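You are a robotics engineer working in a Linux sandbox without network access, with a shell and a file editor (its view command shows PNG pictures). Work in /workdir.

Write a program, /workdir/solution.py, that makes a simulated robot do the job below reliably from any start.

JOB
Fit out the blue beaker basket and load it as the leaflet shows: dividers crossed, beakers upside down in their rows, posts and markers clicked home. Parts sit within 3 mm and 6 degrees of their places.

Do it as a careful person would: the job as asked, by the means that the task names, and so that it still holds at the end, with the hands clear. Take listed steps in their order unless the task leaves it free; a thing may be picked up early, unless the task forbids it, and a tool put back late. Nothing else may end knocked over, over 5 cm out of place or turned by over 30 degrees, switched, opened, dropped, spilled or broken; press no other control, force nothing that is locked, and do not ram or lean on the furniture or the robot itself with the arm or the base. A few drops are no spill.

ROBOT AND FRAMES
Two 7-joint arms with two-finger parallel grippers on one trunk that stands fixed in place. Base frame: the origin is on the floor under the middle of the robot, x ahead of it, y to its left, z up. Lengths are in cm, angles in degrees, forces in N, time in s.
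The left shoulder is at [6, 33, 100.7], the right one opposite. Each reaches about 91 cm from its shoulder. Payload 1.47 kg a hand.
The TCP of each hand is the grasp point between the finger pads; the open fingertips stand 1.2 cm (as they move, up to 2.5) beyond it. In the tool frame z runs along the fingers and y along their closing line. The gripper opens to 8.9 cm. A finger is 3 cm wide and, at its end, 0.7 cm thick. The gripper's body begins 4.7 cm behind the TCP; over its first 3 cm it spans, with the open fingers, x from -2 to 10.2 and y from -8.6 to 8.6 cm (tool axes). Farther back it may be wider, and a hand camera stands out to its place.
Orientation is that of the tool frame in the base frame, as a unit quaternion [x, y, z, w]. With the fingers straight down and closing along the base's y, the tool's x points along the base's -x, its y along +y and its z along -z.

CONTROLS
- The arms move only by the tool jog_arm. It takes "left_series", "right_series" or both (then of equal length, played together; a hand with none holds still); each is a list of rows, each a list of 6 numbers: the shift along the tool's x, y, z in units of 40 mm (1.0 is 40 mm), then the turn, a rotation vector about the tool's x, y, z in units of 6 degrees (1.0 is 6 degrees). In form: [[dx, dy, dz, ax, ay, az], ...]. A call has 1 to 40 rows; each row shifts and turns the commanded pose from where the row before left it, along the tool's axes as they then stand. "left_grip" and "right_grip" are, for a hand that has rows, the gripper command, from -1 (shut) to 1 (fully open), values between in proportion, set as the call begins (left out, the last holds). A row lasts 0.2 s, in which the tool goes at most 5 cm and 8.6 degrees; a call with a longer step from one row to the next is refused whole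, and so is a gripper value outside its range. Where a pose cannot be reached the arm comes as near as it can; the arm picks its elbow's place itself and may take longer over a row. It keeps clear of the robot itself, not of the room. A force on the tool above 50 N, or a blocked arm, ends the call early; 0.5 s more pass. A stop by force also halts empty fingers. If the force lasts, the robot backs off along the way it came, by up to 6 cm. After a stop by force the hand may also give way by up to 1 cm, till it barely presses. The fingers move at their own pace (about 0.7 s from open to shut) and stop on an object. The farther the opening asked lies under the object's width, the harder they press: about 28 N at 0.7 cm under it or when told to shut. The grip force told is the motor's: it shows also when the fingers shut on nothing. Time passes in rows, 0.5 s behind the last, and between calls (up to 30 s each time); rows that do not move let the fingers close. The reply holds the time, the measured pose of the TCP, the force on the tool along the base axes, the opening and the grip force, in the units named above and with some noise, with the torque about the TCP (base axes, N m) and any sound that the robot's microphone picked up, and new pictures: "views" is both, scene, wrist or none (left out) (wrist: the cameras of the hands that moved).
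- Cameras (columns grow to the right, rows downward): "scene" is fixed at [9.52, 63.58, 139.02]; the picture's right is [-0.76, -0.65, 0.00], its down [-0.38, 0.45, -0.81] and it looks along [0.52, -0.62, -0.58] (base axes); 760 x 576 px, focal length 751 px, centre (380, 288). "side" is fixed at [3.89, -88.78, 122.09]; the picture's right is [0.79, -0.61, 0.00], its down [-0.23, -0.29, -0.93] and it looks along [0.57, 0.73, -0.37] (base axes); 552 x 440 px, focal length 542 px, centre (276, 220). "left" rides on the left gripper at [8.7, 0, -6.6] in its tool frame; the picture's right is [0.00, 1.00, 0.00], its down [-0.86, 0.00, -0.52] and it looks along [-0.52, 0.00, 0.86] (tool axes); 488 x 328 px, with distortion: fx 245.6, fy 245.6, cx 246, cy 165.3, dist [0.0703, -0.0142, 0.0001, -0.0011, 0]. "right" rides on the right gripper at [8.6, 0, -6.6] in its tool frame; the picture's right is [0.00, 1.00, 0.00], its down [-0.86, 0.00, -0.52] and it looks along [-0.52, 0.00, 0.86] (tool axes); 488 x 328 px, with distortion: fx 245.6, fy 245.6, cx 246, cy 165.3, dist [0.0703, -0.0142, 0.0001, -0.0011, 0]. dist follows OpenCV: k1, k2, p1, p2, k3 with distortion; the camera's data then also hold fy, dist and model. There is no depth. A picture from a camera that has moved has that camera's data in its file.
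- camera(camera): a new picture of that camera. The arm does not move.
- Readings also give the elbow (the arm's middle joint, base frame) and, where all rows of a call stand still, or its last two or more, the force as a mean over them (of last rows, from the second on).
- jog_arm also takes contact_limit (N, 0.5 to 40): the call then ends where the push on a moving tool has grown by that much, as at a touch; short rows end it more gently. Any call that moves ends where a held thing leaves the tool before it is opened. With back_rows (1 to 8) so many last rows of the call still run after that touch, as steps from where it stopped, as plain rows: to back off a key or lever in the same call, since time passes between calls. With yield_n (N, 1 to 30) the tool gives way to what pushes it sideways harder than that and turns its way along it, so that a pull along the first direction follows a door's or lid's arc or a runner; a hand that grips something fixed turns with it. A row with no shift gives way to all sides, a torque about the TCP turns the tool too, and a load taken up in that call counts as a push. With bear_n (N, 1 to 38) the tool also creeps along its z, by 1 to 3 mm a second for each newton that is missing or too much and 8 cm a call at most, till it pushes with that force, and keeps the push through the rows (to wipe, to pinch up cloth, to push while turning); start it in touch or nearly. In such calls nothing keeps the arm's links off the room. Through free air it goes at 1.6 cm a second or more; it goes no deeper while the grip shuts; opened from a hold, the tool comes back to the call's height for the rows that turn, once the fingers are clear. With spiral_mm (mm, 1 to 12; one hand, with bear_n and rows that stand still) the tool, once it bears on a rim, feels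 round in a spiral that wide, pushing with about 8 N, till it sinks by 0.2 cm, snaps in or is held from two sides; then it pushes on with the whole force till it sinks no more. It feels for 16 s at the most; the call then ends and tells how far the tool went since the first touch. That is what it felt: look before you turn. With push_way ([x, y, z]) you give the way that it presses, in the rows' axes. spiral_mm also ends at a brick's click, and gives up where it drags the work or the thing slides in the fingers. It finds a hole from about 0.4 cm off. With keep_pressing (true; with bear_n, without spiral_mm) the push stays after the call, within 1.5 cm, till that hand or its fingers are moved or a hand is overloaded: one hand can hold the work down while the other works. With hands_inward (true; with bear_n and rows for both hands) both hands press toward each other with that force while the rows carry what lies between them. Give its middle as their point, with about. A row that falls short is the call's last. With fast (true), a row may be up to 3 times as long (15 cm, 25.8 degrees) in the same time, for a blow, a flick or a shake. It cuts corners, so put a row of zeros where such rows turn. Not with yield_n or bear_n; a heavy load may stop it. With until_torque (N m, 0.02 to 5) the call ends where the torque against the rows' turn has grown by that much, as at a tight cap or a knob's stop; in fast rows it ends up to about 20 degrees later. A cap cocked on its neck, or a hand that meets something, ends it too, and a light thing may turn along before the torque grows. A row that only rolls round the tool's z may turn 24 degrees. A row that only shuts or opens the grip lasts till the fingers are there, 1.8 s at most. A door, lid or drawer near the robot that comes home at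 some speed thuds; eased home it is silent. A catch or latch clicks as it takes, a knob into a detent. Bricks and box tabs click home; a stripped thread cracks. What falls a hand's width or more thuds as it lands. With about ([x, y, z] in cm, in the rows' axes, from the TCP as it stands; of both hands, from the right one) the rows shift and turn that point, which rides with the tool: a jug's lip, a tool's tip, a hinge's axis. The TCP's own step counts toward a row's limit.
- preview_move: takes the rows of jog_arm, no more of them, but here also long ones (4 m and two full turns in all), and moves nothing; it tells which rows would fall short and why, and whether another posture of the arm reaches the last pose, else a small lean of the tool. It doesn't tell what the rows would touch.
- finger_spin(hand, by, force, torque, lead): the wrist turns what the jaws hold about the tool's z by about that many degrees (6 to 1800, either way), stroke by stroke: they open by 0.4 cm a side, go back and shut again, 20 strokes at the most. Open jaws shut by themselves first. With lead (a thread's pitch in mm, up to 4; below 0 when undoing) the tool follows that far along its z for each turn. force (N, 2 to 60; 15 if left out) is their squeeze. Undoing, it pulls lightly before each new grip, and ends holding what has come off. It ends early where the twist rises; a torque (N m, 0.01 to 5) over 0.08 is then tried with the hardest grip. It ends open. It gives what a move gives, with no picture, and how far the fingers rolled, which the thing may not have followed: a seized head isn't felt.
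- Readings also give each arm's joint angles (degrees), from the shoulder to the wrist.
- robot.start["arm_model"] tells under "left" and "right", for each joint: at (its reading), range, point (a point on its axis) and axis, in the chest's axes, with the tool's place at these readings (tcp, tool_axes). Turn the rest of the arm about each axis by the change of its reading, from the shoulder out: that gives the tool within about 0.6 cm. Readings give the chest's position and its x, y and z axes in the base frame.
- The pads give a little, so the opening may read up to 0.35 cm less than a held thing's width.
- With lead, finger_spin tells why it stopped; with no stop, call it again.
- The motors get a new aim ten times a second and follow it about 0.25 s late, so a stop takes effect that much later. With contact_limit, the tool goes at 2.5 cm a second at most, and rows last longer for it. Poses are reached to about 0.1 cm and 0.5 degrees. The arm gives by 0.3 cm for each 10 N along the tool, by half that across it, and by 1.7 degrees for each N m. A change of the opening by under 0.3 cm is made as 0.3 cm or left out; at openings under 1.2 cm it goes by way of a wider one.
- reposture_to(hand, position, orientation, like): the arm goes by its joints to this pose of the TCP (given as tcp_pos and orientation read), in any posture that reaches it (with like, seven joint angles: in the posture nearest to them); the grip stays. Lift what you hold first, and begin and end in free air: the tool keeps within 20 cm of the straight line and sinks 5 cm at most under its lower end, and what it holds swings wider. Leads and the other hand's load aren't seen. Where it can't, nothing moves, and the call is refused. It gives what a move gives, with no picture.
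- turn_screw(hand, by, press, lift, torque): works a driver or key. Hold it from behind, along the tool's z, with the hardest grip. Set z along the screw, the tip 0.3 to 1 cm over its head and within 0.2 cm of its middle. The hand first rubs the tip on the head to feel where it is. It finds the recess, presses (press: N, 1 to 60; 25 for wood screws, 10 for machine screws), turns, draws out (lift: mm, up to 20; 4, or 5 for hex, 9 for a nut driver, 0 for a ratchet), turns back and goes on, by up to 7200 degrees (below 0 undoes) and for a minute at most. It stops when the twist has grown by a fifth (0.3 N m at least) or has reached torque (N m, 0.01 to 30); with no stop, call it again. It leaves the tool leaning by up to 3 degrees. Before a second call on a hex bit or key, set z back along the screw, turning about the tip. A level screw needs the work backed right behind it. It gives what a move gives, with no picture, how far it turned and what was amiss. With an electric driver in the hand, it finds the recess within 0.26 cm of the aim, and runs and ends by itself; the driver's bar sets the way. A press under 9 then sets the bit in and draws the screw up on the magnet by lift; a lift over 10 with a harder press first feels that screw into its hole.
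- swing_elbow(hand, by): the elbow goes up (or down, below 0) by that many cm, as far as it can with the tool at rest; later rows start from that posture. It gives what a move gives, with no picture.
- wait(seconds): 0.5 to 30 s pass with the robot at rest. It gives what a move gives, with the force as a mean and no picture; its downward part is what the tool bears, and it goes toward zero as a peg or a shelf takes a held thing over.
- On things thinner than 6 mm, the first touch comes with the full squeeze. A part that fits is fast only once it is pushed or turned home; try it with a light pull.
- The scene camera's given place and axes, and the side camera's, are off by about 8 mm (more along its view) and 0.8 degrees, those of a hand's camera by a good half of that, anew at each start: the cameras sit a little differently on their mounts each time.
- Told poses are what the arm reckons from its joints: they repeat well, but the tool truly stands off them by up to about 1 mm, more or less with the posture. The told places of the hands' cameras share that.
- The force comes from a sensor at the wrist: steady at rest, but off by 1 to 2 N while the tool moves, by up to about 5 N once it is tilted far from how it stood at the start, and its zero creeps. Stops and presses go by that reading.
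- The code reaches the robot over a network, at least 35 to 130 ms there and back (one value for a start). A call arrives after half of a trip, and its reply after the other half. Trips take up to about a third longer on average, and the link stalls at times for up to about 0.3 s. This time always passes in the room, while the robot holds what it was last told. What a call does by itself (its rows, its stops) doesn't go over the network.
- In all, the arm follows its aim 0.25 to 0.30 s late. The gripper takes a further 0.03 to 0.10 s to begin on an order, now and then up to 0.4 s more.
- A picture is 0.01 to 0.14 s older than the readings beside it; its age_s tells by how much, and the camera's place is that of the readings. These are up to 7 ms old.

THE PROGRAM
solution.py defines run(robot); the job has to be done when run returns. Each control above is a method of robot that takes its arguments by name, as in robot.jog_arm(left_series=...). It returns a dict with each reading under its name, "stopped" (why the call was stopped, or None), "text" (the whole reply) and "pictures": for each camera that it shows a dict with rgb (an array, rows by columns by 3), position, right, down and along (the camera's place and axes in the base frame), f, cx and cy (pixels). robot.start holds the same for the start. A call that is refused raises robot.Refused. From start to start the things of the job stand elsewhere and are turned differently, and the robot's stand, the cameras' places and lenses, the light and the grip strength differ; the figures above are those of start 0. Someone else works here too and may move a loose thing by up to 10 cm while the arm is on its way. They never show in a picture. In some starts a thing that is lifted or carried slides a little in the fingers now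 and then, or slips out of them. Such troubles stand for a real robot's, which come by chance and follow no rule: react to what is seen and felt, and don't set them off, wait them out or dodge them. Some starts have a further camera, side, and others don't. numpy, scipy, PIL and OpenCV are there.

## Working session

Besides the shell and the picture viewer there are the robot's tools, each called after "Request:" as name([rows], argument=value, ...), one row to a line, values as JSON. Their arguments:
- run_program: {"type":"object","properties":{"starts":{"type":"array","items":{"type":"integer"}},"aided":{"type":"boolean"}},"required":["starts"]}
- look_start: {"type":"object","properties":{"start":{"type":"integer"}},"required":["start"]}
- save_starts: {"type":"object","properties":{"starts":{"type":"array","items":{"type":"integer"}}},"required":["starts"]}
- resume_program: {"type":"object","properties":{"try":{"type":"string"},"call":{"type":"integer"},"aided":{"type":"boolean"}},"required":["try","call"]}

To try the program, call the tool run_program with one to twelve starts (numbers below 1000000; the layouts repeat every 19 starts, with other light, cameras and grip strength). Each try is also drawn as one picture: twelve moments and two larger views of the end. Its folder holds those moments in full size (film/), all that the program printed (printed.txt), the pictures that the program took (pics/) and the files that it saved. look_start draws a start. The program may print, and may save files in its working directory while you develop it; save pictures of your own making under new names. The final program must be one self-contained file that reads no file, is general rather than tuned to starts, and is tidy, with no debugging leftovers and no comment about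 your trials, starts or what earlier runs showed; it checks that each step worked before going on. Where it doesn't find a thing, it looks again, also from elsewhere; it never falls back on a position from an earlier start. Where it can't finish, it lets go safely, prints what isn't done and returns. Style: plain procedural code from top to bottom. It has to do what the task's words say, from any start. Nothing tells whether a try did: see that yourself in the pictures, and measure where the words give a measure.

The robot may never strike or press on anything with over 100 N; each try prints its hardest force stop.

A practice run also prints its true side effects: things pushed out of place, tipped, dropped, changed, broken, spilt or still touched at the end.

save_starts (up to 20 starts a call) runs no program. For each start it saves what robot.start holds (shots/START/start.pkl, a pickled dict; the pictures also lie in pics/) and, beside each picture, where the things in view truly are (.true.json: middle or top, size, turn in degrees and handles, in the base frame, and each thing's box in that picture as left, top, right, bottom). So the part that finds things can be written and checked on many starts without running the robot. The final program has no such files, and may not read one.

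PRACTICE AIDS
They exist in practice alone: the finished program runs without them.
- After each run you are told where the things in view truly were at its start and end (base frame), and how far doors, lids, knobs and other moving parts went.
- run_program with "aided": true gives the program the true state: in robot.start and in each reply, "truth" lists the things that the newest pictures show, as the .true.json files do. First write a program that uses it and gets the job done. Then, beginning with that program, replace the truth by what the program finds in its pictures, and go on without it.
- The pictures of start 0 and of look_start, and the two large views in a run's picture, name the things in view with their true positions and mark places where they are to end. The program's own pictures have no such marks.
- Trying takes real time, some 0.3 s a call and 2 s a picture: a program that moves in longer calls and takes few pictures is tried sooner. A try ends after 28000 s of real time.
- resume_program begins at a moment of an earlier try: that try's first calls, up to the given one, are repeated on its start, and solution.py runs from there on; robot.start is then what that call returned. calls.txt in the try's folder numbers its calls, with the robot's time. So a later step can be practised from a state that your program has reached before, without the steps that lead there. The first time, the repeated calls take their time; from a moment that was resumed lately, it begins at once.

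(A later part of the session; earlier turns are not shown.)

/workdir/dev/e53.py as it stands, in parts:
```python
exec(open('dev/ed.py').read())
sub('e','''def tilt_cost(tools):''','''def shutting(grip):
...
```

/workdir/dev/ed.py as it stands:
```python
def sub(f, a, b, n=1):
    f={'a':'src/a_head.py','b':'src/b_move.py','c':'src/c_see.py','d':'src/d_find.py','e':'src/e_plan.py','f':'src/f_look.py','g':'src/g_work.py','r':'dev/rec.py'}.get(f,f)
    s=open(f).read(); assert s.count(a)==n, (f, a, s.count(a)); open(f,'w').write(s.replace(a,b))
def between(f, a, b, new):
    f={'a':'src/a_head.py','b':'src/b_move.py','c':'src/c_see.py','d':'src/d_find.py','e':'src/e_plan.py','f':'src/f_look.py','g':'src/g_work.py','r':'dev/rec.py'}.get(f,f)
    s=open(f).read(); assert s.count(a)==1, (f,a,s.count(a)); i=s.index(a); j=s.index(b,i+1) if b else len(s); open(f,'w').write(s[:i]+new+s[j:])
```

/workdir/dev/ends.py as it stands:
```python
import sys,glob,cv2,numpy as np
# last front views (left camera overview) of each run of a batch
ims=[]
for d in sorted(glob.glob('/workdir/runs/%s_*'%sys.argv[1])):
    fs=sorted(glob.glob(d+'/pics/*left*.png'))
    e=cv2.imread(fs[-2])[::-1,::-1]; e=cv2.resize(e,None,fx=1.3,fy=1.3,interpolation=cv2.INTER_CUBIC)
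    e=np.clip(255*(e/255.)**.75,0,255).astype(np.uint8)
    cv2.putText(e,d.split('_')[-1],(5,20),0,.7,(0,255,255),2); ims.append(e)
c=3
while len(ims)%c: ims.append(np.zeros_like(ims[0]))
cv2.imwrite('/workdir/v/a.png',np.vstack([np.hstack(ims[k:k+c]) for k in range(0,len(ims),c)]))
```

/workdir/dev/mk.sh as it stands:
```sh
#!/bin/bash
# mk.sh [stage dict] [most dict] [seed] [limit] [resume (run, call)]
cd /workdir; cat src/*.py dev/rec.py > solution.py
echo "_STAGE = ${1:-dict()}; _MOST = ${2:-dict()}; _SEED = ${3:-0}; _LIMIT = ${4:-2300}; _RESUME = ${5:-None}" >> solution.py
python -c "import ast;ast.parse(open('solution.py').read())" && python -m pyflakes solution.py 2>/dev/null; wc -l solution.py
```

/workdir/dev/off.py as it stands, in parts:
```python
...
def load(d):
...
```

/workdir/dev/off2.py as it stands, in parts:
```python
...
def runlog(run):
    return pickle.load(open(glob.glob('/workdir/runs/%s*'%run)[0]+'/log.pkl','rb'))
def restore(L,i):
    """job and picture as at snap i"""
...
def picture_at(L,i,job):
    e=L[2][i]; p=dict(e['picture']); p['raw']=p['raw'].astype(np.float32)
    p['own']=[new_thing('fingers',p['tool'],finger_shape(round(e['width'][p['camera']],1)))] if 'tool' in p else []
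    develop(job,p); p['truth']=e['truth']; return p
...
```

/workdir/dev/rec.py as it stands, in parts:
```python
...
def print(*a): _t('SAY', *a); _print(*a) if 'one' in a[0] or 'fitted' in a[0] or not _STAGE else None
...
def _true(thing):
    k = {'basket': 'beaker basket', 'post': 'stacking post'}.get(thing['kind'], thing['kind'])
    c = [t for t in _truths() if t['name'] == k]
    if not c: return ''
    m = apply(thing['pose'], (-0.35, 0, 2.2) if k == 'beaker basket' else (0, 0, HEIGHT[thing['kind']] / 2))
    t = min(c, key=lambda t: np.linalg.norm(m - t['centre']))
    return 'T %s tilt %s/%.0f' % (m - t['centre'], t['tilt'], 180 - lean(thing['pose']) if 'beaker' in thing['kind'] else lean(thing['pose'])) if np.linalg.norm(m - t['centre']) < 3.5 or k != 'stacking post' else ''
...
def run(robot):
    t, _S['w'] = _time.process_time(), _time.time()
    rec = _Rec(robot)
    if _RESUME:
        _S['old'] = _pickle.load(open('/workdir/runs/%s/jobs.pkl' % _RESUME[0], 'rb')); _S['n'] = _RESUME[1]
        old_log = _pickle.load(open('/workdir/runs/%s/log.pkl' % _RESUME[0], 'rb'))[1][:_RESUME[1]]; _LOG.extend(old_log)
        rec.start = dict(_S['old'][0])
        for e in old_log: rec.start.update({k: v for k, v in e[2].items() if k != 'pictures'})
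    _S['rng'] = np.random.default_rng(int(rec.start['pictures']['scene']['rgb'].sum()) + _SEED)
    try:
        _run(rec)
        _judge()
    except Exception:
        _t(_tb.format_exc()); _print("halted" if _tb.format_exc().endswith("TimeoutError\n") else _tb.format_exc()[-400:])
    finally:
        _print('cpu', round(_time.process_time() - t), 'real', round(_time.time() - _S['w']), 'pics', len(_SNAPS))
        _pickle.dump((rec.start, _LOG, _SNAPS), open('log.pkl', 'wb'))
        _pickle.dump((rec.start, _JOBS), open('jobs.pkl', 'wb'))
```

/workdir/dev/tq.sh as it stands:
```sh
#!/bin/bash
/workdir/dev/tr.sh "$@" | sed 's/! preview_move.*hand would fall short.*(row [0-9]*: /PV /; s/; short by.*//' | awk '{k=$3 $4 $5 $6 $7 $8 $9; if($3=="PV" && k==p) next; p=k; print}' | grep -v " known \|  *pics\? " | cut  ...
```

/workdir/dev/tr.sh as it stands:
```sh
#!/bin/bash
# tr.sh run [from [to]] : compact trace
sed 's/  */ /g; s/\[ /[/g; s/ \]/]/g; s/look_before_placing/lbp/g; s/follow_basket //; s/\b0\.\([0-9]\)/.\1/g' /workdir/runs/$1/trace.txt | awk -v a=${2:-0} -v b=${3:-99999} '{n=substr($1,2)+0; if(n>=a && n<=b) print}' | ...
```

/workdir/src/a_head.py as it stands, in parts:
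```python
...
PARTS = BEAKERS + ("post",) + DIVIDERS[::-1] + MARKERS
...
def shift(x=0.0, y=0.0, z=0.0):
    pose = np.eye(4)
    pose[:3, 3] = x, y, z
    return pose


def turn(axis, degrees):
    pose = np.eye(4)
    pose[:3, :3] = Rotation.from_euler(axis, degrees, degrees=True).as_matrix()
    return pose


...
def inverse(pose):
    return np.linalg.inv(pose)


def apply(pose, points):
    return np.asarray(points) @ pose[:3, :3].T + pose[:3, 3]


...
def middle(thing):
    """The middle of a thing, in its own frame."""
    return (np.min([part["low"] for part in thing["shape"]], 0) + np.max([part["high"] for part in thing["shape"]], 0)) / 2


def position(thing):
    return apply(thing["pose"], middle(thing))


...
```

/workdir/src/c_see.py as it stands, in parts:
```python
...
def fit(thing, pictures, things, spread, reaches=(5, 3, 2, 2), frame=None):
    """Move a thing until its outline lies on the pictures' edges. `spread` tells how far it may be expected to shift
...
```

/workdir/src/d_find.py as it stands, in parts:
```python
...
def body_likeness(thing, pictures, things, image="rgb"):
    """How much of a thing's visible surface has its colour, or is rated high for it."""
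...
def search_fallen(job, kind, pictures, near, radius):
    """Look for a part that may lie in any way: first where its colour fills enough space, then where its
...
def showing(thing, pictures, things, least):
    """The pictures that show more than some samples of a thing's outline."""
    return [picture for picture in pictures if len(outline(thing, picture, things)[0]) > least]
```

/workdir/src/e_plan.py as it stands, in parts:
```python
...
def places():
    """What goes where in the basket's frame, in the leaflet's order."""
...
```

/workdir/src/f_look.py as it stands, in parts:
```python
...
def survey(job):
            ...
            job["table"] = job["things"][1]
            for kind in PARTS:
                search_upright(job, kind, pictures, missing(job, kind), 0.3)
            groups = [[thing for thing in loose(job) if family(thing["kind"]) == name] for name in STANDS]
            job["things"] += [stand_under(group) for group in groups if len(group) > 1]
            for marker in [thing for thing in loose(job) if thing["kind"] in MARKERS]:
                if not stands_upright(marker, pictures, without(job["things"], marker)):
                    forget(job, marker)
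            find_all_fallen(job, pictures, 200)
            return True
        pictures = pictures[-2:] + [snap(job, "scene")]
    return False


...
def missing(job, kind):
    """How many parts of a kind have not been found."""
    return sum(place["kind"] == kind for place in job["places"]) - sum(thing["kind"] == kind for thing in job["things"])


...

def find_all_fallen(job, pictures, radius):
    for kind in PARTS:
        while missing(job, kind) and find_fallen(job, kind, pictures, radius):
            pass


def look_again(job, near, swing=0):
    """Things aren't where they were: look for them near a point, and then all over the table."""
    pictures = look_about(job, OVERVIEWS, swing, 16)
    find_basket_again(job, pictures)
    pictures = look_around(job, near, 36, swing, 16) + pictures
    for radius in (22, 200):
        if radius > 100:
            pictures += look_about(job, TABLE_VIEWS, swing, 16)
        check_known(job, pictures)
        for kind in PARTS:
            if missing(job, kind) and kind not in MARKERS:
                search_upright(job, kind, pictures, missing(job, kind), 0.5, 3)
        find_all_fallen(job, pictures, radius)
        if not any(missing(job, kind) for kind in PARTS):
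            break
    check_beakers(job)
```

```bash
cd /workdir && cat > dev/w6.py <<'E'
exec(open('dev/off2.py').read())
L=runlog('028_start116'); job,_=restore(L,22)
j0,_=restore(L,16); old=min([t for t in j0['things'] if t['kind']=='yellow divider'],key=lambda t:-t['pose'][0,3])
j2,_=restore(L,27); white=[t for t in j2['things'] if t['kind']=='white divider' and 'fallen' in t]
print([position(t) for t in white])
P=[picture_at(L,i,job) for i in (20,21,22,16,18,19)]
for extra in ([],white):
    J={**job,'things':job['things']+extra}
    R=search_fallen(J,'yellow divider',P,np.array([56.9,-26.7,84.8]),15.4)
    for m,t in R[:4]: print('  %.2f'%m,position(t),t['pose'][:3,2])
    t=dict(old); q=fit(t,P,J['things'],(1,1,1,12,3,3),(6,4,3,2,2),t['pose']@shift(*middle(t)))
    print('old',q,body_likeness(t,P,J['things'],'rating'),position(t),t['pose'][:3,2])
    Q=[picture_at(L,i,job) for i in (16,17,18,19,12,13,14,15)]
    t=dict(old); print('known',len(showing(t,Q,J['things'],12)),fit(t,Q,J['things'],(0.4, 0.4, 0.03, 0, 0, 1.0),(6,4,2,2)),body_likeness(t,Q,J['things']))
E
python dev/w6.py
```

```text
[array([ 56.56, -10.26,  79.09])]
  0.50 [ 56.25 -36.76  77.52] [ 0.05 -0.01  1.  ]
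  0.50 [ 56.25 -36.79  77.51] [ 0.05 -0.01  1.  ]
  0.50 [ 56.25 -36.92  77.51] [-0.05  0.01 -1.  ]
  0.49 [ 56.25 -36.84  77.52] [ 0.05 -0.01  1.  ]
old 0.5213253139164571 0.8272575736045837 [ 56.26 -31.97  77.55] [ 0.05 -0.01  1.  ]
known 6 0.22177556657635916 0.6227519609892873
  0.80 [ 56.26 -31.97  77.55] [ 0.05 -0.01  1.  ]
  0.79 [ 56.26 -31.97  77.56] [-0.05  0.01 -1.  ]
  0.66 [ 56.26 -28.12  77.63] [ 0.05 -0.02  1.  ]
  0.65 [ 56.26 -28.12  77.64] [-0.05  0.01 -1.  ]
old 0.8575557062759002 0.9381668567657471 [ 56.26 -31.96  77.55] [ 0.05 -0.01  1.  ]
known 2 0.5742022639533266 0.8867737522242372
```

```bash
cd /workdir && python - <<'E'
exec(open('dev/ed.py').read())
sub('f','''def find_all_fallen(job, pictures, radius):
    for kind in PARTS:
''','''def find_all_fallen(job, kinds, pictures, radius):
    for kind in kinds:
''')
sub('f','''            find_all_fallen(job, pictures, 200)''','''            find_all_fallen(job, PARTS, pictures, 200)''')
sub('f','''    """Things aren't where they were: look for them near a point, and then all over the table."""
''','''    """Things aren't where they were: look for them near a point, and then all over the table. What was lost first
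    is looked for first, since it may lie on top of other parts."""
    kinds = sorted(PARTS, key=lambda kind: not missing(job, kind))
''')
sub('f','''        find_all_fallen(job, pictures, radius)
        if not any''','''        find_all_fallen(job, kinds, pictures, radius)
        if not any''')
E
grep -n "find_all_fallen" src/*.py dev/rec.py
cat > dev/w7.py <<'E'
exec(open('dev/off2.py').read())
E=[];M=[]
for d in sorted(sum([glob.glob('runs/%s_*'%b) for b in sys.argv[1:]],[])):
    try: s,l,sn=pickle.load(open(d+'/log.pkl','rb'))
    except Exception: continue
    T=[]
    for e in sn[-4:]:
        for t in e['truth'] or []:
            if not any(t['name']==u['name'] and np.linalg.norm(np.subtract(t['centre'],u['centre']))<1 for u in T): T.append(t)
    B=[t for t in T if t['name']=='beaker basket'][0]
    B0=shift(*B['centre'][:2],74)@turn('z',B['yaw']+90)@shift(.35)
    P=places(); pairs=[(np.array([-.35,0]),np.array(B['centre'][:2]),1.0)]
    for p in P[:4]+P[13:17]:
        g=apply(B0@p['pose'],(0,0,0))[:2]; c=[np.array(t['centre'][:2]) for t in T if t['name']==p['kind'].replace('post','stacking post') and np.linalg.norm(t['centre'][:2]-g)<.6]
        if c: pairs.append((p['pose'][:2,3],c[0],1.0 if p['kind']=='post' else .5))
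    f=lambda x:np.concatenate([w*(apply(shift(x[0],x[1])@turn('z',x[2]),np.r_[a,0])[:2]-b) for a,b,w in pairs]+[[(x[2]-B['yaw']-90)*.1]])
    x=least_squares(f,[B0[0,3],B0[1,3],B['yaw']+90]).x; Bf=shift(x[0],x[1],74)@turn('z',x[2])
    row=[]
    for p in P[4:13]:
        c=[apply(inverse(Bf),t['centre'])[:2]-p['pose'][:2,3] for t in T if t['name']==p['kind']]
        c=min(c,key=np.linalg.norm) if c else np.array([9,9]); row.append(c if np.linalg.norm(c)<1 else [np.nan]*2)
    E.append(row); print(d[5:],' '.join('%4.2f'%np.linalg.norm(c) for c in row),' res %.2f'%np.abs(f(x)).max())
E=np.array(E); print('mean',np.nanmean(E,0).T,sep='\n'); print('sd',np.nanstd(E,0).T,sep='\n'); print(np.nanmean(E,(0,1)), np.sort(np.linalg.norm(E,axis=2).ravel()[~np.isnan(E[...,0]).ravel()])[-12:])
E
python dev/w7.py 017 018 028
```

```text
src/f_look.py:95:            find_all_fallen(job, PARTS, pictures, 200)
src/f_look.py:212:def find_all_fallen(job, kinds, pictures, radius):
src/f_look.py:232:        find_all_fallen(job, kinds, pictures, radius)
017_start31 0.04 0.07 0.03 0.21 0.06 0.11 0.08 0.01 0.06  res 0.05
017_start36 0.13 0.07 0.05 0.12 0.07 0.11 0.09 0.05 0.04  res 0.06
017_start39 0.22 0.08 0.15 0.08 0.11 0.05 0.08 0.04 0.10  res 0.04
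017_start43 0.11 0.06 0.08 0.05 0.01 0.05 0.10 0.04 0.08  res 0.04
017_start44 0.07 0.11 0.22 0.08 0.06 0.12 0.06 0.09 0.08  res 0.05
017_start76 0.10 0.15 0.10 0.10 0.11 0.06 0.13 0.07 0.03  res 0.04
018_start21 0.01 0.18 0.10 0.11 0.07 0.19 0.10 0.15 0.01  res 0.05
018_start22 0.12 0.05 0.10 0.04 0.08 0.13 0.10 0.11 0.08  res 0.05
018_start23 0.10 0.08 0.14 0.14 0.23 0.14 0.06 0.08 0.10  res 0.03
018_start26 0.14 0.18 0.08 0.05 0.01 0.17 0.07 0.05 0.02  res 0.04
018_start27 0.03 0.03 0.18 0.17 0.06 0.05 0.13 0.16 0.03  res 0.03
018_start28 0.07 0.21 0.08 0.14 0.14 0.02 0.07 0.11 0.13  res 0.04
018_start29 0.10 0.11 0.12 0.05 0.06 0.07 0.07 0.12 0.04  res 0.04
018_start32 0.17 0.13 0.10 0.12 0.16 0.05 0.06 0.07 0.09  res 0.03
018_start33 0.21 0.09 0.21 0.06 0.09 0.23 0.04 0.05 0.11  res 0.05
018_start34 0.13 0.13 0.04 0.13 0.13 0.12 0.08 0.10 0.18  res 0.06
018_start49 0.06 0.07 0.08 0.06 0.02 0.13 0.16 0.12 0.09  res 0.03
018_start54 0.16 0.09 0.09 0.13 0.07 0.08 0.06 0.03 0.12  res 0.05
028_start112 0.16 0.13 0.06 0.04 0.13 0.04 0.11 0.06 0.24  res 0.03
028_start113 0.04 0.03 0.12 0.05 0.10 0.06 0.04 0.08 0.08  res 0.05
028_start114 0.01 0.06 0.07 0.07 0.02 0.18 0.06 0.05 0.09  res 0.06
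028_start115 0.19 0.19 0.10 0.03 0.09 0.07 0.04 0.03 0.04  res 0.04
028_start116 0.13 0.10 0.09 0.08 0.04 0.08 0.09 0.09 0.11  res 0.04
028_start117 0.11 0.05 0.03 0.06 0.13 0.04 0.10 0.06 0.04  res 0.05
028_start118 0.16 0.12 0.09 0.03 0.09 0.12 0.05 0.17 0.10  res 0.04
028_start119 0.12 0.07 0.07 0.09 0.11 0.09 0.14 0.14 0.04  res 0.06
028_start120 0.14 0.01 0.09 0.10 0.11 0.07 0.13 0.03 0.09  res 0.04
028_start121 0.17 0.20 0.06 0.05 0.04 0.07 0.03 0.07 0.07  res 0.04
028_start122 0.06 0.10 0.19 0.05 0.06 0.05 0.16 0.14 0.10  res 0.04
028_start123 0.03 0.11 0.02 0.10 0.06 0.06 0.04 0.07 0.12  res 0.04
mean
[[-0.03 -0.01 -0.03 -0.02 -0.03 -0.03 -0.02 -0.03 -0.03]
 [ 0.05 -0.    0.01  0.02  0.01 -0.    0.    0.02 -0.01]]
sd
[[0.07 0.08 0.07 0.07 0.06 0.08 0.05 0.05 0.06]
 [0.09 0.08 0.08 0.06 0.06 0.06 0.07 0.06 0.07]]
[-0.03  0.01] [0.19 0.19 0.2  0.21 0.21 0.21 0.21 0.22 0.22 0.23 0.23 0.24]
```

```bash
cd /workdir && cp -r src old/src_028 && dev/mk.sh "dict(divider=0.3,post=0.2,beaker=0.06)" "dict(divider=1,post=1,beaker=1)" 3 3000 && tail -1 solution.py
```

```text
2253 solution.py
_STAGE = dict(divider=0.3,post=0.2,beaker=0.06); _MOST = dict(divider=1,post=1,beaker=1); _SEED = 3; _LIMIT = 3000; _RESUME = None
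```

Request:
run_program(starts=[124,125,126,127,128,129,130,131,132,133], aided=true)

```text
start 124: the program ran to its end; ended at 1175 s after 683 calls; force stops 0; side effects: none; picture: runs/029_start124/film.png
truly, at the start (base frame, cm): beaker basket middle [61.8, 10.0, 76.2], turned -90.0 degrees; yellow divider middle [57.3, -19.5, 77.3], turned -82.0 degrees; white divider middle [53.3, -20.0, 77.3], turned -82.0 degrees; yellow divider middle [49.3, -20.6, 77.3], turned -82.0 degrees; white divider middle [45.4, -21.2, 77.3], turned -82.0 degrees; red beaker middle [67.6, 39.5, 79.2], turned 90.0 degrees; red beaker middle [58.4, 48.0, 79.2], turned 90.0 degrees; red beaker middle [76.8, 31.0, 79.2], turned 90.0 degrees; white beaker middle [58.4, 31.0, 78.7], turned 90.0 degrees; white beaker middle [76.8, 48.0, 78.7], turned 90.0 degrees; white beaker middle [67.6, 48.0, 78.7], turned 90.0 degrees; steel beaker middle [76.8, 39.5, 78.2], turned 90.0 degrees; steel beaker middle [67.6, 31.0, 78.2], turned 90.0 degrees; steel beaker middle [58.4, 39.5, 78.2], turned 90.0 degrees; stacking post middle [48.4, 50.2, 79.1], turned 89.0 degrees; stacking post middle [48.3, 46.0, 79.1], turned 89.0 degrees
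truly, at the end (base frame, cm): beaker basket middle [61.8, 9.9, 76.2], turned -89.0 degrees; yellow divider middle [62.2, 6.0, 77.2], turned 1.0 degrees; white divider middle [58.1, 9.9, 77.2], turned -89.0 degrees; yellow divider middle [62.0, 13.9, 77.2], turned 1.0 degrees; white divider middle [66.1, 10.0, 77.2], turned -89.0 degrees; red beaker middle [70.1, 10.1, 79.3], turned 60.0 degrees; red beaker middle [70.0, 18.1, 79.3], turned 60.0 degrees; red beaker middle [70.3, 2.1, 79.3], turned 71.0 degrees; white beaker middle [62.1, 2.0, 78.8], turned 61.0 degrees; white beaker middle [62.0, 18.0, 78.8], turned 62.0 degrees; white beaker middle [62.2, 10.0, 78.8], turned 51.0 degrees; steel beaker middle [53.9, 18.0, 78.3], turned 71.0 degrees; steel beaker middle [54.1, 1.9, 78.3], turned 60.0 degrees; steel beaker middle [54.0, 9.9, 78.3], turned 60.0 degrees; stacking post middle [75.4, -3.0, 80.5], turned 30.0 degrees; stacking post middle [48.8, 22.9, 80.5], turned 60.0 degrees
The basket is fitted out and loaded.
err mm 11111112112221--1
cpu 93 real 1283 pics 100

start 125: the program ran to its end; ended at 1079 s after 635 calls; force stops 0; side effects: none; picture: runs/029_start125/film.png
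truly, at the start (base frame, cm): beaker basket middle [66.8, 0.0, 76.2], turned -90.0 degrees; yellow divider middle [63.4, -37.9, 77.3], turned -98.0 degrees; white divider middle [59.4, -37.3, 77.3], turned -98.0 degrees; yellow divider middle [55.5, -36.7, 77.3], turned -98.0 degrees; white divider middle [51.5, -36.2, 77.3], turned -98.0 degrees; red beaker middle [73.1, 28.5, 79.2], turned 90.0 degrees; red beaker middle [64.0, 37.1, 79.2], turned 90.0 degrees; red beaker middle [82.3, 20.0, 79.2], turned 90.0 degrees; white beaker middle [63.9, 20.1, 78.7], turned 90.0 degrees; white beaker middle [82.4, 37.0, 78.7], turned 90.0 degrees; white beaker middle [73.2, 37.0, 78.7], turned 90.0 degrees; steel beaker middle [82.3, 28.5, 78.2], turned 90.0 degrees; steel beaker middle [73.1, 20.0, 78.2], turned 90.0 degrees; steel beaker middle [63.9, 28.6, 78.2], turned 90.0 degrees; stacking post middle [52.7, 39.5, 79.1], turned 90.0 degrees; stacking post middle [52.7, 35.3, 79.1], turned 90.0 degrees
truly, at the end (base frame, cm): beaker basket middle [66.7, 0.2, 76.2], turned -90.0 degrees; yellow divider middle [67.0, -3.8, 77.2], turned 0.0 degrees; white divider middle [71.1, 0.2, 77.2], turned -90.0 degrees; yellow divider middle [67.1, 4.2, 77.2], turned 0.0 degrees; white divider middle [63.1, 0.2, 77.2], turned -90.0 degrees; red beaker middle [75.1, -7.9, 79.3], turned 60.0 degrees; red beaker middle [75.0, 0.1, 79.3], turned 61.0 degrees; red beaker middle [75.1, 8.2, 79.3], turned 80.0 degrees; white beaker middle [67.0, -7.8, 78.8], turned 68.0 degrees; white beaker middle [67.0, 8.2, 78.8], turned 69.0 degrees; white beaker middle [67.0, 0.1, 78.8], turned 60.0 degrees; steel beaker middle [59.0, 8.2, 78.3], turned 70.0 degrees; steel beaker middle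 [59.0, -7.8, 78.3], turned 59.0 degrees; steel beaker middle [58.9, 0.2, 78.3], turned 63.0 degrees; stacking post middle [53.9, 13.3, 80.5], turned 60.0 degrees; stacking post middle [53.9, -13.0, 80.5], turned 40.0 degrees
The basket is fitted out and loaded.
err mm 0100111111111--00
cpu 97 real 1188 pics 91

start 126: the program ran to its end; ended at 1231 s after 732 calls; force stops 0; side effects: none; picture: runs/029_start126/film.png
truly, at the start (base frame, cm): beaker basket middle [61.8, -5.0, 76.2], turned -90.0 degrees; yellow divider middle [58.4, -36.8, 77.3], turned -74.0 degrees; white divider middle [54.5, -37.9, 77.3], turned -74.0 degrees; yellow divider middle [50.7, -39.1, 77.3], turned -74.0 degrees; white divider middle [46.8, -40.2, 77.3], turned -74.0 degrees; red beaker middle [67.6, 24.5, 79.2], turned 90.0 degrees; red beaker middle [58.4, 33.0, 79.2], turned 90.0 degrees; red beaker middle [76.8, 16.0, 79.2], turned 90.0 degrees; white beaker middle [58.4, 16.0, 78.7], turned 90.0 degrees; white beaker middle [76.8, 33.0, 78.7], turned 90.0 degrees; white beaker middle [67.6, 33.0, 78.7], turned 90.0 degrees; steel beaker middle [76.8, 24.5, 78.2], turned 90.0 degrees; steel beaker middle [67.6, 16.0, 78.2], turned 90.0 degrees; steel beaker middle [58.4, 24.5, 78.2], turned 90.0 degrees; stacking post middle [47.7, 34.4, 79.1], turned 94.0 degrees; stacking post middle [48.0, 30.2, 79.1], turned 94.0 degrees
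truly, at the end (base frame, cm): beaker basket middle [61.7, -5.2, 76.2], turned -90.0 degrees; yellow divider middle [62.1, -9.2, 77.2], turned 1.0 degrees; white divider middle [66.1, -5.1, 77.2], turned -90.0 degrees; yellow divider middle [62.1, -1.2, 77.2], turned 1.0 degrees; white divider middle [58.1, -5.2, 77.2], turned -90.0 degrees; red beaker middle [70.1, -13.1, 79.3], turned 60.0 degrees; red beaker middle [70.1, -5.0, 79.3], turned 60.0 degrees; red beaker middle [70.1, 2.9, 79.3], turned 81.0 degrees; white beaker middle [62.1, -13.1, 78.8], turned 61.0 degrees; white beaker middle [62.0, 2.9, 78.8], turned 64.0 degrees; white beaker middle [62.1, -5.2, 78.8], turned 51.0 degrees; steel beaker middle [54.0, -5.3, 78.3], turned 61.0 degrees; steel beaker middle [53.9, 2.9, 78.3], turned 88.0 degrees; steel beaker middle [54.1, -13.2, 78.3], turned 59.0 degrees; stacking post middle [48.8, 7.9, 80.5], turned 64.0 degrees; stacking post middle [49.0, -18.4, 80.5], turned 39.0 degrees
The basket is fitted out and loaded.
err mm 0000221211110--10
cpu 99 real 1420 pics 112

start 127: the program ran to its end; ended at 1306 s after 751 calls; force stops 0; side effects: none; picture: runs/029_start127/film.png
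truly, at the start (base frame, cm): beaker basket middle [51.8, 10.0, 76.2], turned -90.0 degrees; yellow divider middle [50.1, -24.7, 77.3], turned -96.0 degrees; white divider middle [46.1, -24.3, 77.3], turned -96.0 degrees; yellow divider middle [42.2, -23.9, 77.3], turned -96.0 degrees; white divider middle [38.2, -23.6, 77.3], turned -96.0 degrees; red beaker middle [57.6, 39.5, 79.2], turned 90.0 degrees; red beaker middle [48.4, 48.0, 79.2], turned 90.0 degrees; red beaker middle [66.8, 31.0, 79.2], turned 90.0 degrees; white beaker middle [48.4, 31.0, 78.7], turned 90.0 degrees; white beaker middle [66.8, 48.0, 78.7], turned 90.0 degrees; white beaker middle [57.6, 48.0, 78.7], turned 90.0 degrees; steel beaker middle [66.8, 39.5, 78.2], turned 90.0 degrees; steel beaker middle [57.6, 31.0, 78.2], turned 90.0 degrees; steel beaker middle [48.4, 39.5, 78.2], turned 90.0 degrees; stacking post middle [35.3, 50.3, 79.1], turned 99.0 degrees; stacking post middle [36.0, 46.1, 79.1], turned 99.0 degrees
truly, at the end (base frame, cm): beaker basket middle [51.8, 9.8, 76.2], turned -90.0 degrees; yellow divider middle [52.2, 5.8, 77.2], turned 0.0 degrees; white divider middle [48.2, 9.8, 77.2], turned -90.0 degrees; yellow divider middle [52.2, 13.9, 77.2], turned 0.0 degrees; white divider middle [56.2, 9.8, 77.2], turned -90.0 degrees; red beaker middle [60.3, 1.8, 79.3], turned 50.0 degrees; red beaker middle [60.2, 9.8, 79.3], turned 49.0 degrees; red beaker middle [60.2, 17.9, 79.3], turned 80.0 degrees; white beaker middle [52.3, 1.7, 78.8], turned 61.0 degrees; white beaker middle [52.2, 18.0, 78.8], turned 83.0 degrees; white beaker middle [52.3, 9.8, 78.8], turned 50.0 degrees; steel beaker middle [44.1, 17.9, 78.3], turned 59.0 degrees; steel beaker middle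 [44.1, 1.8, 78.3], turned 49.0 degrees; steel beaker middle [44.1, 9.8, 78.3], turned 50.0 degrees; stacking post middle [39.0, 23.0, 80.5], turned 47.0 degrees; stacking post middle [39.0, -3.3, 80.5], turned -86.0 degrees
The basket is fitted out and loaded.
err mm 1111101222100--00
cpu 93 real 1459 pics 114

start 128: the program ran to its end; ended at 1546 s after 895 calls; force stops 0; side effects: none; picture: runs/029_start128/film.png
truly, at the start (base frame, cm): beaker basket middle [56.8, 0.0, 76.2], turned -90.0 degrees; yellow divider middle [52.0, -35.1, 77.3], turned -79.0 degrees; white divider middle [48.1, -35.8, 77.3], turned -79.0 degrees; yellow divider middle [44.2, -36.6, 77.3], turned -79.0 degrees; white divider middle [40.2, -37.3, 77.3], turned -79.0 degrees; red beaker middle [61.8, 29.2, 79.2], turned 89.0 degrees; red beaker middle [52.7, 37.9, 79.2], turned 89.0 degrees; red beaker middle [70.8, 20.5, 79.2], turned 89.0 degrees; white beaker middle [52.4, 20.9, 78.7], turned 89.0 degrees; white beaker middle [71.1, 37.5, 78.7], turned 89.0 degrees; white beaker middle [61.9, 37.7, 78.7], turned 89.0 degrees; steel beaker middle [71.0, 29.0, 78.2], turned 89.0 degrees; steel beaker middle [61.6, 20.7, 78.2], turned 89.0 degrees; steel beaker middle [52.6, 29.4, 78.2], turned 89.0 degrees; stacking post middle [42.7, 39.5, 79.1], turned 90.0 degrees; stacking post middle [42.7, 35.3, 79.1], turned 90.0 degrees
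truly, at the end (base frame, cm): beaker basket middle [57.0, -0.1, 76.2], turned -89.0 degrees; yellow divider middle [57.3, -4.1, 77.2], turned 1.0 degrees; white divider middle [53.3, -0.1, 77.2], turned -89.0 degrees; yellow divider middle [57.2, 3.9, 77.2], turned -179.0 degrees; white divider middle [61.3, 0.0, 77.2], turned -89.0 degrees; red beaker middle [65.4, -8.0, 79.3], turned 60.0 degrees; red beaker middle [65.2, 8.0, 79.3], turned 60.0 degrees; red beaker middle [65.2, -0.1, 79.3], turned 71.0 degrees; white beaker middle [57.4, -8.2, 78.8], turned 70.0 degrees; white beaker middle [57.2, 7.8, 78.8], turned 57.0 degrees; white beaker middle [57.3, -0.1, 78.8], turned 48.0 degrees; steel beaker middle [49.1, 7.8, 78.3], turned 57.0 degrees; steel beaker middle [49.3, -8.2, 78.3], turned 59.0 degrees; steel beaker middle [49.2, -0.2, 78.3], turned 60.0 degrees; stacking post middle [44.0, 12.9, 80.5], turned -162.0 degrees; stacking post middle [44.3, -13.4, 80.5], turned 38.0 degrees
post: the fingers didn't close on it alone
post: the fingers didn't close on it alone
The basket is fitted out and loaded.
err mm 1101121112101--11
cpu 152 real 1665 pics 144

start 129: the program ran to its end; ended at 1402 s after 847 calls; force stops 0; side effects: none; picture: runs/029_start129/film.png
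truly, at the start (base frame, cm): beaker basket middle [51.8, 5.0, 76.2], turned -90.0 degrees; yellow divider middle [48.5, -30.5, 77.3], turned -105.0 degrees; white divider middle [44.7, -29.5, 77.3], turned -105.0 degrees; yellow divider middle [40.8, -28.5, 77.3], turned -105.0 degrees; white divider middle [36.9, -27.5, 77.3], turned -105.0 degrees; red beaker middle [57.9, 34.2, 79.2], turned 88.0 degrees; red beaker middle [49.0, 43.0, 79.2], turned 88.0 degrees; red beaker middle [66.9, 25.5, 79.2], turned 88.0 degrees; white beaker middle [48.5, 26.0, 78.7], turned 88.0 degrees; white beaker middle [67.3, 42.5, 78.7], turned 88.0 degrees; white beaker middle [58.2, 42.7, 78.7], turned 88.0 degrees; steel beaker middle [67.1, 34.0, 78.2], turned 88.0 degrees; steel beaker middle [57.7, 25.7, 78.2], turned 88.0 degrees; steel beaker middle [48.7, 34.5, 78.2], turned 88.0 degrees; stacking post middle [37.5, 44.7, 79.1], turned 89.0 degrees; stacking post middle [37.4, 40.5, 79.1], turned 89.0 degrees
truly, at the end (base frame, cm): beaker basket middle [52.1, 4.8, 76.2], turned -91.0 degrees; yellow divider middle [52.4, 0.8, 77.2], turned -1.0 degrees; white divider middle [48.4, 4.9, 77.2], turned -91.0 degrees; yellow divider middle [52.5, 8.9, 77.2], turned -1.0 degrees; white divider middle [56.5, 4.8, 77.2], turned -91.0 degrees; red beaker middle [60.5, -3.4, 79.3], turned -1.0 degrees; red beaker middle [60.5, 4.7, 79.3], turned 48.0 degrees; red beaker middle [60.6, 12.9, 79.3], turned 78.0 degrees; white beaker middle [52.3, -3.2, 78.8], turned 58.0 degrees; white beaker middle [52.5, 4.8, 78.8], turned 47.0 degrees; white beaker middle [52.6, 12.8, 78.8], turned 59.0 degrees; steel beaker middle [44.5, 13.1, 78.3], turned 57.0 degrees; steel beaker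 middle [44.2, -3.2, 78.3], turned 48.0 degrees; steel beaker middle [44.4, 5.0, 78.3], turned 48.0 degrees; stacking post middle [39.4, 18.1, 80.5], turned 57.0 degrees; stacking post middle [39.1, -8.2, 80.5], turned 18.0 degrees
orange marker: the fingers didn't close on it alone
The basket is fitted out and loaded.
err mm 1101212111111--11
cpu 104 real 1561 pics 129

start 130: the program ran to its end; ended at 1057 s after 648 calls; force stops 0; side effects: none; picture: runs/029_start130/film.png
truly, at the start (base frame, cm): beaker basket middle [51.8, -10.0, 76.2], turned -90.0 degrees; yellow divider middle [48.6, -47.1, 77.3], turned -107.0 degrees; white divider middle [44.8, -46.0, 77.3], turned -107.0 degrees; yellow divider middle [41.0, -44.8, 77.3], turned -107.0 degrees; white divider middle [37.2, -43.6, 77.3], turned -107.0 degrees; red beaker middle [57.6, 19.5, 79.2], turned 90.0 degrees; red beaker middle [48.4, 28.0, 79.2], turned 90.0 degrees; red beaker middle [66.8, 11.0, 79.2], turned 90.0 degrees; white beaker middle [48.4, 11.0, 78.7], turned 90.0 degrees; white beaker middle [66.8, 28.0, 78.7], turned 90.0 degrees; white beaker middle [57.6, 28.0, 78.7], turned 90.0 degrees; steel beaker middle [66.8, 19.5, 78.2], turned 90.0 degrees; steel beaker middle [57.6, 11.0, 78.2], turned 90.0 degrees; steel beaker middle [48.4, 19.5, 78.2], turned 90.0 degrees; stacking post middle [37.7, 29.5, 79.1], turned 90.0 degrees; stacking post middle [37.7, 25.3, 79.1], turned 90.0 degrees
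truly, at the end (base frame, cm): beaker basket middle [51.5, -9.9, 76.2], turned -90.0 degrees; yellow divider middle [51.8, -5.9, 77.2], turned 0.0 degrees; white divider middle [47.8, -10.0, 77.2], turned -90.0 degrees; yellow divider middle [51.8, -13.9, 77.2], turned 0.0 degrees; white divider middle [55.8, -9.9, 77.2], turned -90.0 degrees; red beaker middle [60.0, -17.9, 79.3], turned 60.0 degrees; red beaker middle [60.0, -9.9, 79.3], turned 61.0 degrees; red beaker middle [59.7, -2.0, 79.3], turned 82.0 degrees; white beaker middle [51.8, -18.0, 78.8], turned 61.0 degrees; white beaker middle [51.8, -1.8, 78.8], turned 60.0 degrees; white beaker middle [51.8, -9.8, 78.8], turned 50.0 degrees; steel beaker middle [43.8, -1.9, 78.3], turned 60.0 degrees; steel beaker middle [43.9, -18.0, 78.3], turned 71.0 degrees; steel beaker middle [43.7, -9.9, 78.3], turned 70.0 degrees; stacking post middle [64.9, -23.1, 80.5], turned 20.0 degrees; stacking post middle [38.7, 3.2, 80.5], turned 60.0 degrees
The basket is fitted out and loaded.
err mm 11111131111111--0
cpu 74 real 1166 pics 86

start 131: the program ran to its end; ended at 1715 s after 913 calls; force stops 0; side effects: none; picture: runs/029_start131/film.png
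truly, at the start (base frame, cm): beaker basket middle [61.8, -5.0, 76.2], turned -90.0 degrees; yellow divider middle [59.2, -40.9, 77.3], turned -90.0 degrees; white divider middle [55.2, -40.9, 77.3], turned -90.0 degrees; yellow divider middle [51.2, -40.9, 77.3], turned -90.0 degrees; white divider middle [47.2, -40.9, 77.3], turned -90.0 degrees; red beaker middle [66.6, 23.8, 79.2], turned 92.0 degrees; red beaker middle [57.1, 32.0, 79.2], turned 92.0 degrees; red beaker middle [76.1, 15.6, 79.2], turned 92.0 degrees; white beaker middle [57.7, 15.0, 78.7], turned 92.0 degrees; white beaker middle [75.5, 32.6, 78.7], turned 92.0 degrees; white beaker middle [66.3, 32.3, 78.7], turned 92.0 degrees; steel beaker middle [75.8, 24.1, 78.2], turned 92.0 degrees; steel beaker middle [66.9, 15.3, 78.2], turned 92.0 degrees; steel beaker middle [57.4, 23.5, 78.2], turned 92.0 degrees; stacking post middle [47.7, 34.5, 79.1], turned 90.0 degrees; stacking post middle [47.7, 30.3, 79.1], turned 90.0 degrees
truly, at the end (base frame, cm): beaker basket middle [61.8, -5.3, 76.2], turned -89.0 degrees; yellow divider middle [62.1, -9.3, 77.2], turned 1.0 degrees; white divider middle [66.1, -5.3, 77.2], turned -89.0 degrees; yellow divider middle [62.1, -1.3, 77.2], turned 1.0 degrees; white divider middle [58.1, -5.3, 77.2], turned 90.0 degrees; red beaker middle [70.3, -5.1, 79.3], turned 72.0 degrees; red beaker middle [70.0, 2.9, 79.3], turned 63.0 degrees; red beaker middle [70.3, -13.3, 79.3], turned 73.0 degrees; white beaker middle [62.2, -13.3, 78.8], turned 74.0 degrees; white beaker middle [62.0, 2.8, 78.8], turned -65.0 degrees; white beaker middle [62.1, -5.3, 78.8], turned 58.0 degrees; steel beaker middle [54.1, -5.4, 78.3], turned 63.0 degrees; steel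 beaker middle [54.2, -13.4, 78.3], turned 60.0 degrees; steel beaker middle [54.0, 2.7, 78.3], turned 82.0 degrees; stacking post middle [48.8, 7.7, 80.5], turned 60.0 degrees; stacking post middle [49.1, -18.6, 80.5], turned 41.0 degrees
The basket is fitted out and loaded.
err mm 1110111111101--11
cpu 183 real 1927 pics 140

start 132: the program ran to its end; ended at 1114 s after 695 calls; force stops 0; side effects: none; picture: runs/029_start132/film.png
truly, at the start (base frame, cm): beaker basket middle [40.8, -4.2, 76.2], turned -90.0 degrees; yellow divider middle [40.7, -39.5, 77.3], turned -84.0 degrees; white divider middle [36.8, -39.9, 77.3], turned -84.0 degrees; yellow divider middle [32.8, -40.3, 77.3], turned -84.0 degrees; white divider middle [28.8, -40.7, 77.3], turned -84.0 degrees; red beaker middle [49.5, 24.4, 79.2], turned 90.0 degrees; red beaker middle [40.3, 32.9, 79.2], turned 90.0 degrees; red beaker middle [58.7, 15.8, 79.2], turned 90.0 degrees; white beaker middle [40.3, 15.9, 78.7], turned 90.0 degrees; white beaker middle [58.7, 32.8, 78.7], turned 90.0 degrees; white beaker middle [49.5, 32.9, 78.7], turned 90.0 degrees; steel beaker middle [58.7, 24.3, 78.2], turned 90.0 degrees; steel beaker middle [49.5, 15.9, 78.2], turned 90.0 degrees; steel beaker middle [40.3, 24.4, 78.2], turned 90.0 degrees; stacking post middle [27.7, 34.5, 79.1], turned 90.0 degrees; stacking post middle [27.7, 30.3, 79.1], turned 90.0 degrees
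truly, at the end (base frame, cm): beaker basket middle [40.8, -4.4, 76.2], turned -90.0 degrees; yellow divider middle [41.2, -8.4, 77.2], turned 0.0 degrees; white divider middle [45.2, -4.4, 77.2], turned -90.0 degrees; yellow divider middle [41.2, -0.4, 77.2], turned 0.0 degrees; white divider middle [37.2, -4.4, 77.2], turned -90.0 degrees; red beaker middle [49.2, -4.4, 79.3], turned 70.0 degrees; red beaker middle [49.2, -12.4, 79.3], turned 41.0 degrees; red beaker middle [49.1, 3.6, 79.3], turned 79.0 degrees; white beaker middle [41.1, -4.4, 78.8], turned 70.0 degrees; white beaker middle [41.2, -12.5, 78.8], turned 80.0 degrees; white beaker middle [41.1, 3.6, 78.8], turned 50.0 degrees; steel beaker middle [33.0, 3.8, 78.3], turned 50.0 degrees; steel beaker middle [33.1, -12.4, 78.3], turned 79.0 degrees; steel beaker middle [33.1, -4.3, 78.3], turned 80.0 degrees; stacking post middle [54.3, -17.5, 80.5], turned 110.0 degrees; stacking post middle [28.0, 8.8, 80.5], turned 50.0 degrees
The basket is fitted out and loaded.
err mm 11111011111121--1
cpu 90 real 1210 pics 101

start 133: the program ran to its end; ended at 1307 s after 715 calls; force stops 0; side effects: none; picture: runs/029_start133/film.png
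truly, at the start (base frame, cm): beaker basket middle [61.8, -5.0, 76.2], turned -90.0 degrees; yellow divider middle [57.8, -38.5, 77.3], turned -85.0 degrees; white divider middle [53.9, -38.9, 77.3], turned -85.0 degrees; yellow divider middle [49.9, -39.2, 77.3], turned -85.0 degrees; white divider middle [45.9, -39.6, 77.3], turned -85.0 degrees; red beaker middle [66.9, 24.0, 79.2], turned 90.0 degrees; red beaker middle [57.7, 32.5, 79.2], turned 90.0 degrees; red beaker middle [76.0, 15.4, 79.2], turned 90.0 degrees; white beaker middle [57.6, 15.5, 78.7], turned 90.0 degrees; white beaker middle [76.1, 32.4, 78.7], turned 90.0 degrees; white beaker middle [66.9, 32.5, 78.7], turned 90.0 degrees; steel beaker middle [76.1, 23.9, 78.2], turned 90.0 degrees; steel beaker middle [66.8, 15.5, 78.2], turned 90.0 degrees; steel beaker middle [57.7, 24.0, 78.2], turned 90.0 degrees; stacking post middle [47.5, 35.2, 79.1], turned 85.0 degrees; stacking post middle [47.1, 31.0, 79.1], turned 85.0 degrees
truly, at the end (base frame, cm): beaker basket middle [62.0, -4.8, 76.2], turned -90.0 degrees; yellow divider middle [62.3, -8.8, 77.2], turned 0.0 degrees; white divider middle [58.3, -4.8, 77.2], turned -90.0 degrees; yellow divider middle [62.4, -0.9, 77.2], turned 0.0 degrees; white divider middle [66.4, -4.9, 77.2], turned -90.0 degrees; red beaker middle [70.4, -4.9, 79.3], turned 69.0 degrees; red beaker middle [70.5, 3.1, 79.3], turned 59.0 degrees; red beaker middle [70.4, -12.8, 79.3], turned -173.0 degrees; white beaker middle [62.3, -12.8, 78.8], turned 69.0 degrees; white beaker middle [62.4, 3.2, 78.8], turned 59.0 degrees; white beaker middle [62.4, -4.8, 78.8], turned 59.0 degrees; steel beaker middle [54.4, 3.2, 78.3], turned 59.0 degrees; steel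 beaker middle [54.3, -12.8, 78.3], turned 60.0 degrees; steel beaker middle [54.2, -4.7, 78.3], turned 64.0 degrees; stacking post middle [49.3, 8.4, 80.5], turned 55.0 degrees; stacking post middle [49.1, -17.9, 80.5], turned 35.0 degrees
The basket is fitted out and loaded.
err mm 1111112111011--11
cpu 105 real 1451 pics 105
```

```bash
cd /workdir; python dev/w7.py 029 | head -10; grep -c "STAGED DROP" runs/029_*/trace.txt; dev/tq.sh 029_start128 | cut -c1-150 | grep -B7 -A1 "alone" | grep -v "glide lead\|^\S* \S* \.[0-9]" | head -30;  dev/tq.sh 029_start129 | cut -c1-150 | grep -B6 "TROUBLE.*alone" | head -12; python dev/ends.py 029
```

```text
029_start124 0.10 0.08 0.05 0.16 0.11 0.01 0.14 0.10 0.13  res 0.04
029_start125 0.04 0.14 0.04 0.09 0.10 0.06 0.08 0.11 0.02  res 0.03
029_start126 0.10 0.13 0.05 0.13 0.04 0.03 0.09 0.07 0.10  res 0.04
029_start127 0.10 0.02 0.04 0.16 0.14 0.13 0.02 0.03 0.03  res 0.04
029_start128 0.07 0.19 0.08 0.06 0.01 0.16 0.06 0.06 0.09  res 0.04
029_start129 0.14 0.03 0.13 0.05 0.08 0.11 0.10 0.10 0.15  res 0.04
029_start130 0.18 0.14 0.20 0.02 0.13 0.09 0.15 0.07 0.04  res 0.04
029_start131 0.06 0.17 0.09 0.05 0.01 0.05 0.06 0.04 0.05  res 0.04
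029_start132 0.03 0.03 0.14 0.08 0.07 0.10 0.03 0.08 0.17  res 0.03
029_start133 0.15 0.01 0.08 0.08 0.06 0.02 0.06 0.13 0.08  res 0.04
runs/029_start124/trace.txt:3
runs/029_start125/trace.txt:1
runs/029_start126/trace.txt:2
runs/029_start127/trace.txt:3
runs/029_start128/trace.txt:2
runs/029_start129/trace.txt:2
runs/029_start130/trace.txt:1
runs/029_start131/trace.txt:3
runs/029_start132/trace.txt:2
runs/029_start133/trace.txt:3
[669 1108s] settled [46.9 28.9 74.72] [-.11 -.99 .07] T [.1 -0. -.28] tilt 90/86
[669 1108s] WORK post 2
[669 1108s] TAKE post left tilt 5->0 yaw 84->30 w 1.9 cost 4.7(1.9) from [46.9 28.9 74.7] to [65.8 31.4 75.4]
[675 1130s] fit take post q .64 [.01 .56 .04 .31 .08 1.96] T [.11 .55 -.24] tilt 90/86
[676 1134s] glide take l 4 STOP err [-.06 -.04 .81] F [.7 .6 1.] w 3.21
[677 1135s] grip l .0 21.5
[679 1138s] TROUBLE take the fingers didn't close on it alone
[679 1138s] SAY post: the fingers didn't close on it alone
[679 1138s] FORGET recover post [46.9 29.5 74.8]
--
[719 1223s] settled [47.51 28.86 74.95] [-.03 -1. .01] T [.01 -.04 .05] tilt 90/90
[719 1223s] WORK post 3
[719 1223s] TAKE post left tilt 5->5 yaw 88->88 w 1.9 cost 3.5(1.4) from [47.5 28.9 75.] to relay
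[725 1242s] fit take post q .84 [-.01 .03 .02 .54 -.01 -.02] T [.01 -.01 .07] tilt 90/90
[727 1248s] grip l .0 20.0
[729 1251s] TROUBLE take the fingers didn't close on it alone
[729 1251s] SAY post: the fingers didn't close on it alone
[729 1251s] FORGET recover post [47.5 28.9 75.]
[638 1021s] SEAT True off [.04 -.01 .09] F [-3.8 2.6 14.9] ['snap']
[641 1025s] done put None
[641 1025s] WORK orange marker 1
[641 1025s] TAKE orange marker left tilt 10->9 yaw -170->-180 w 2.0 cost 1.8(.5) from [34.2 10.7 75.1] to [38.4 -2. 76.9]
[648 1037s] fit take orange marker q .61 [.04 .03 0. 0. 0. -0.] 
[650 1042s] grip l .0 22.6
[652 1045s] TROUBLE take the fingers didn't close on it alone
```

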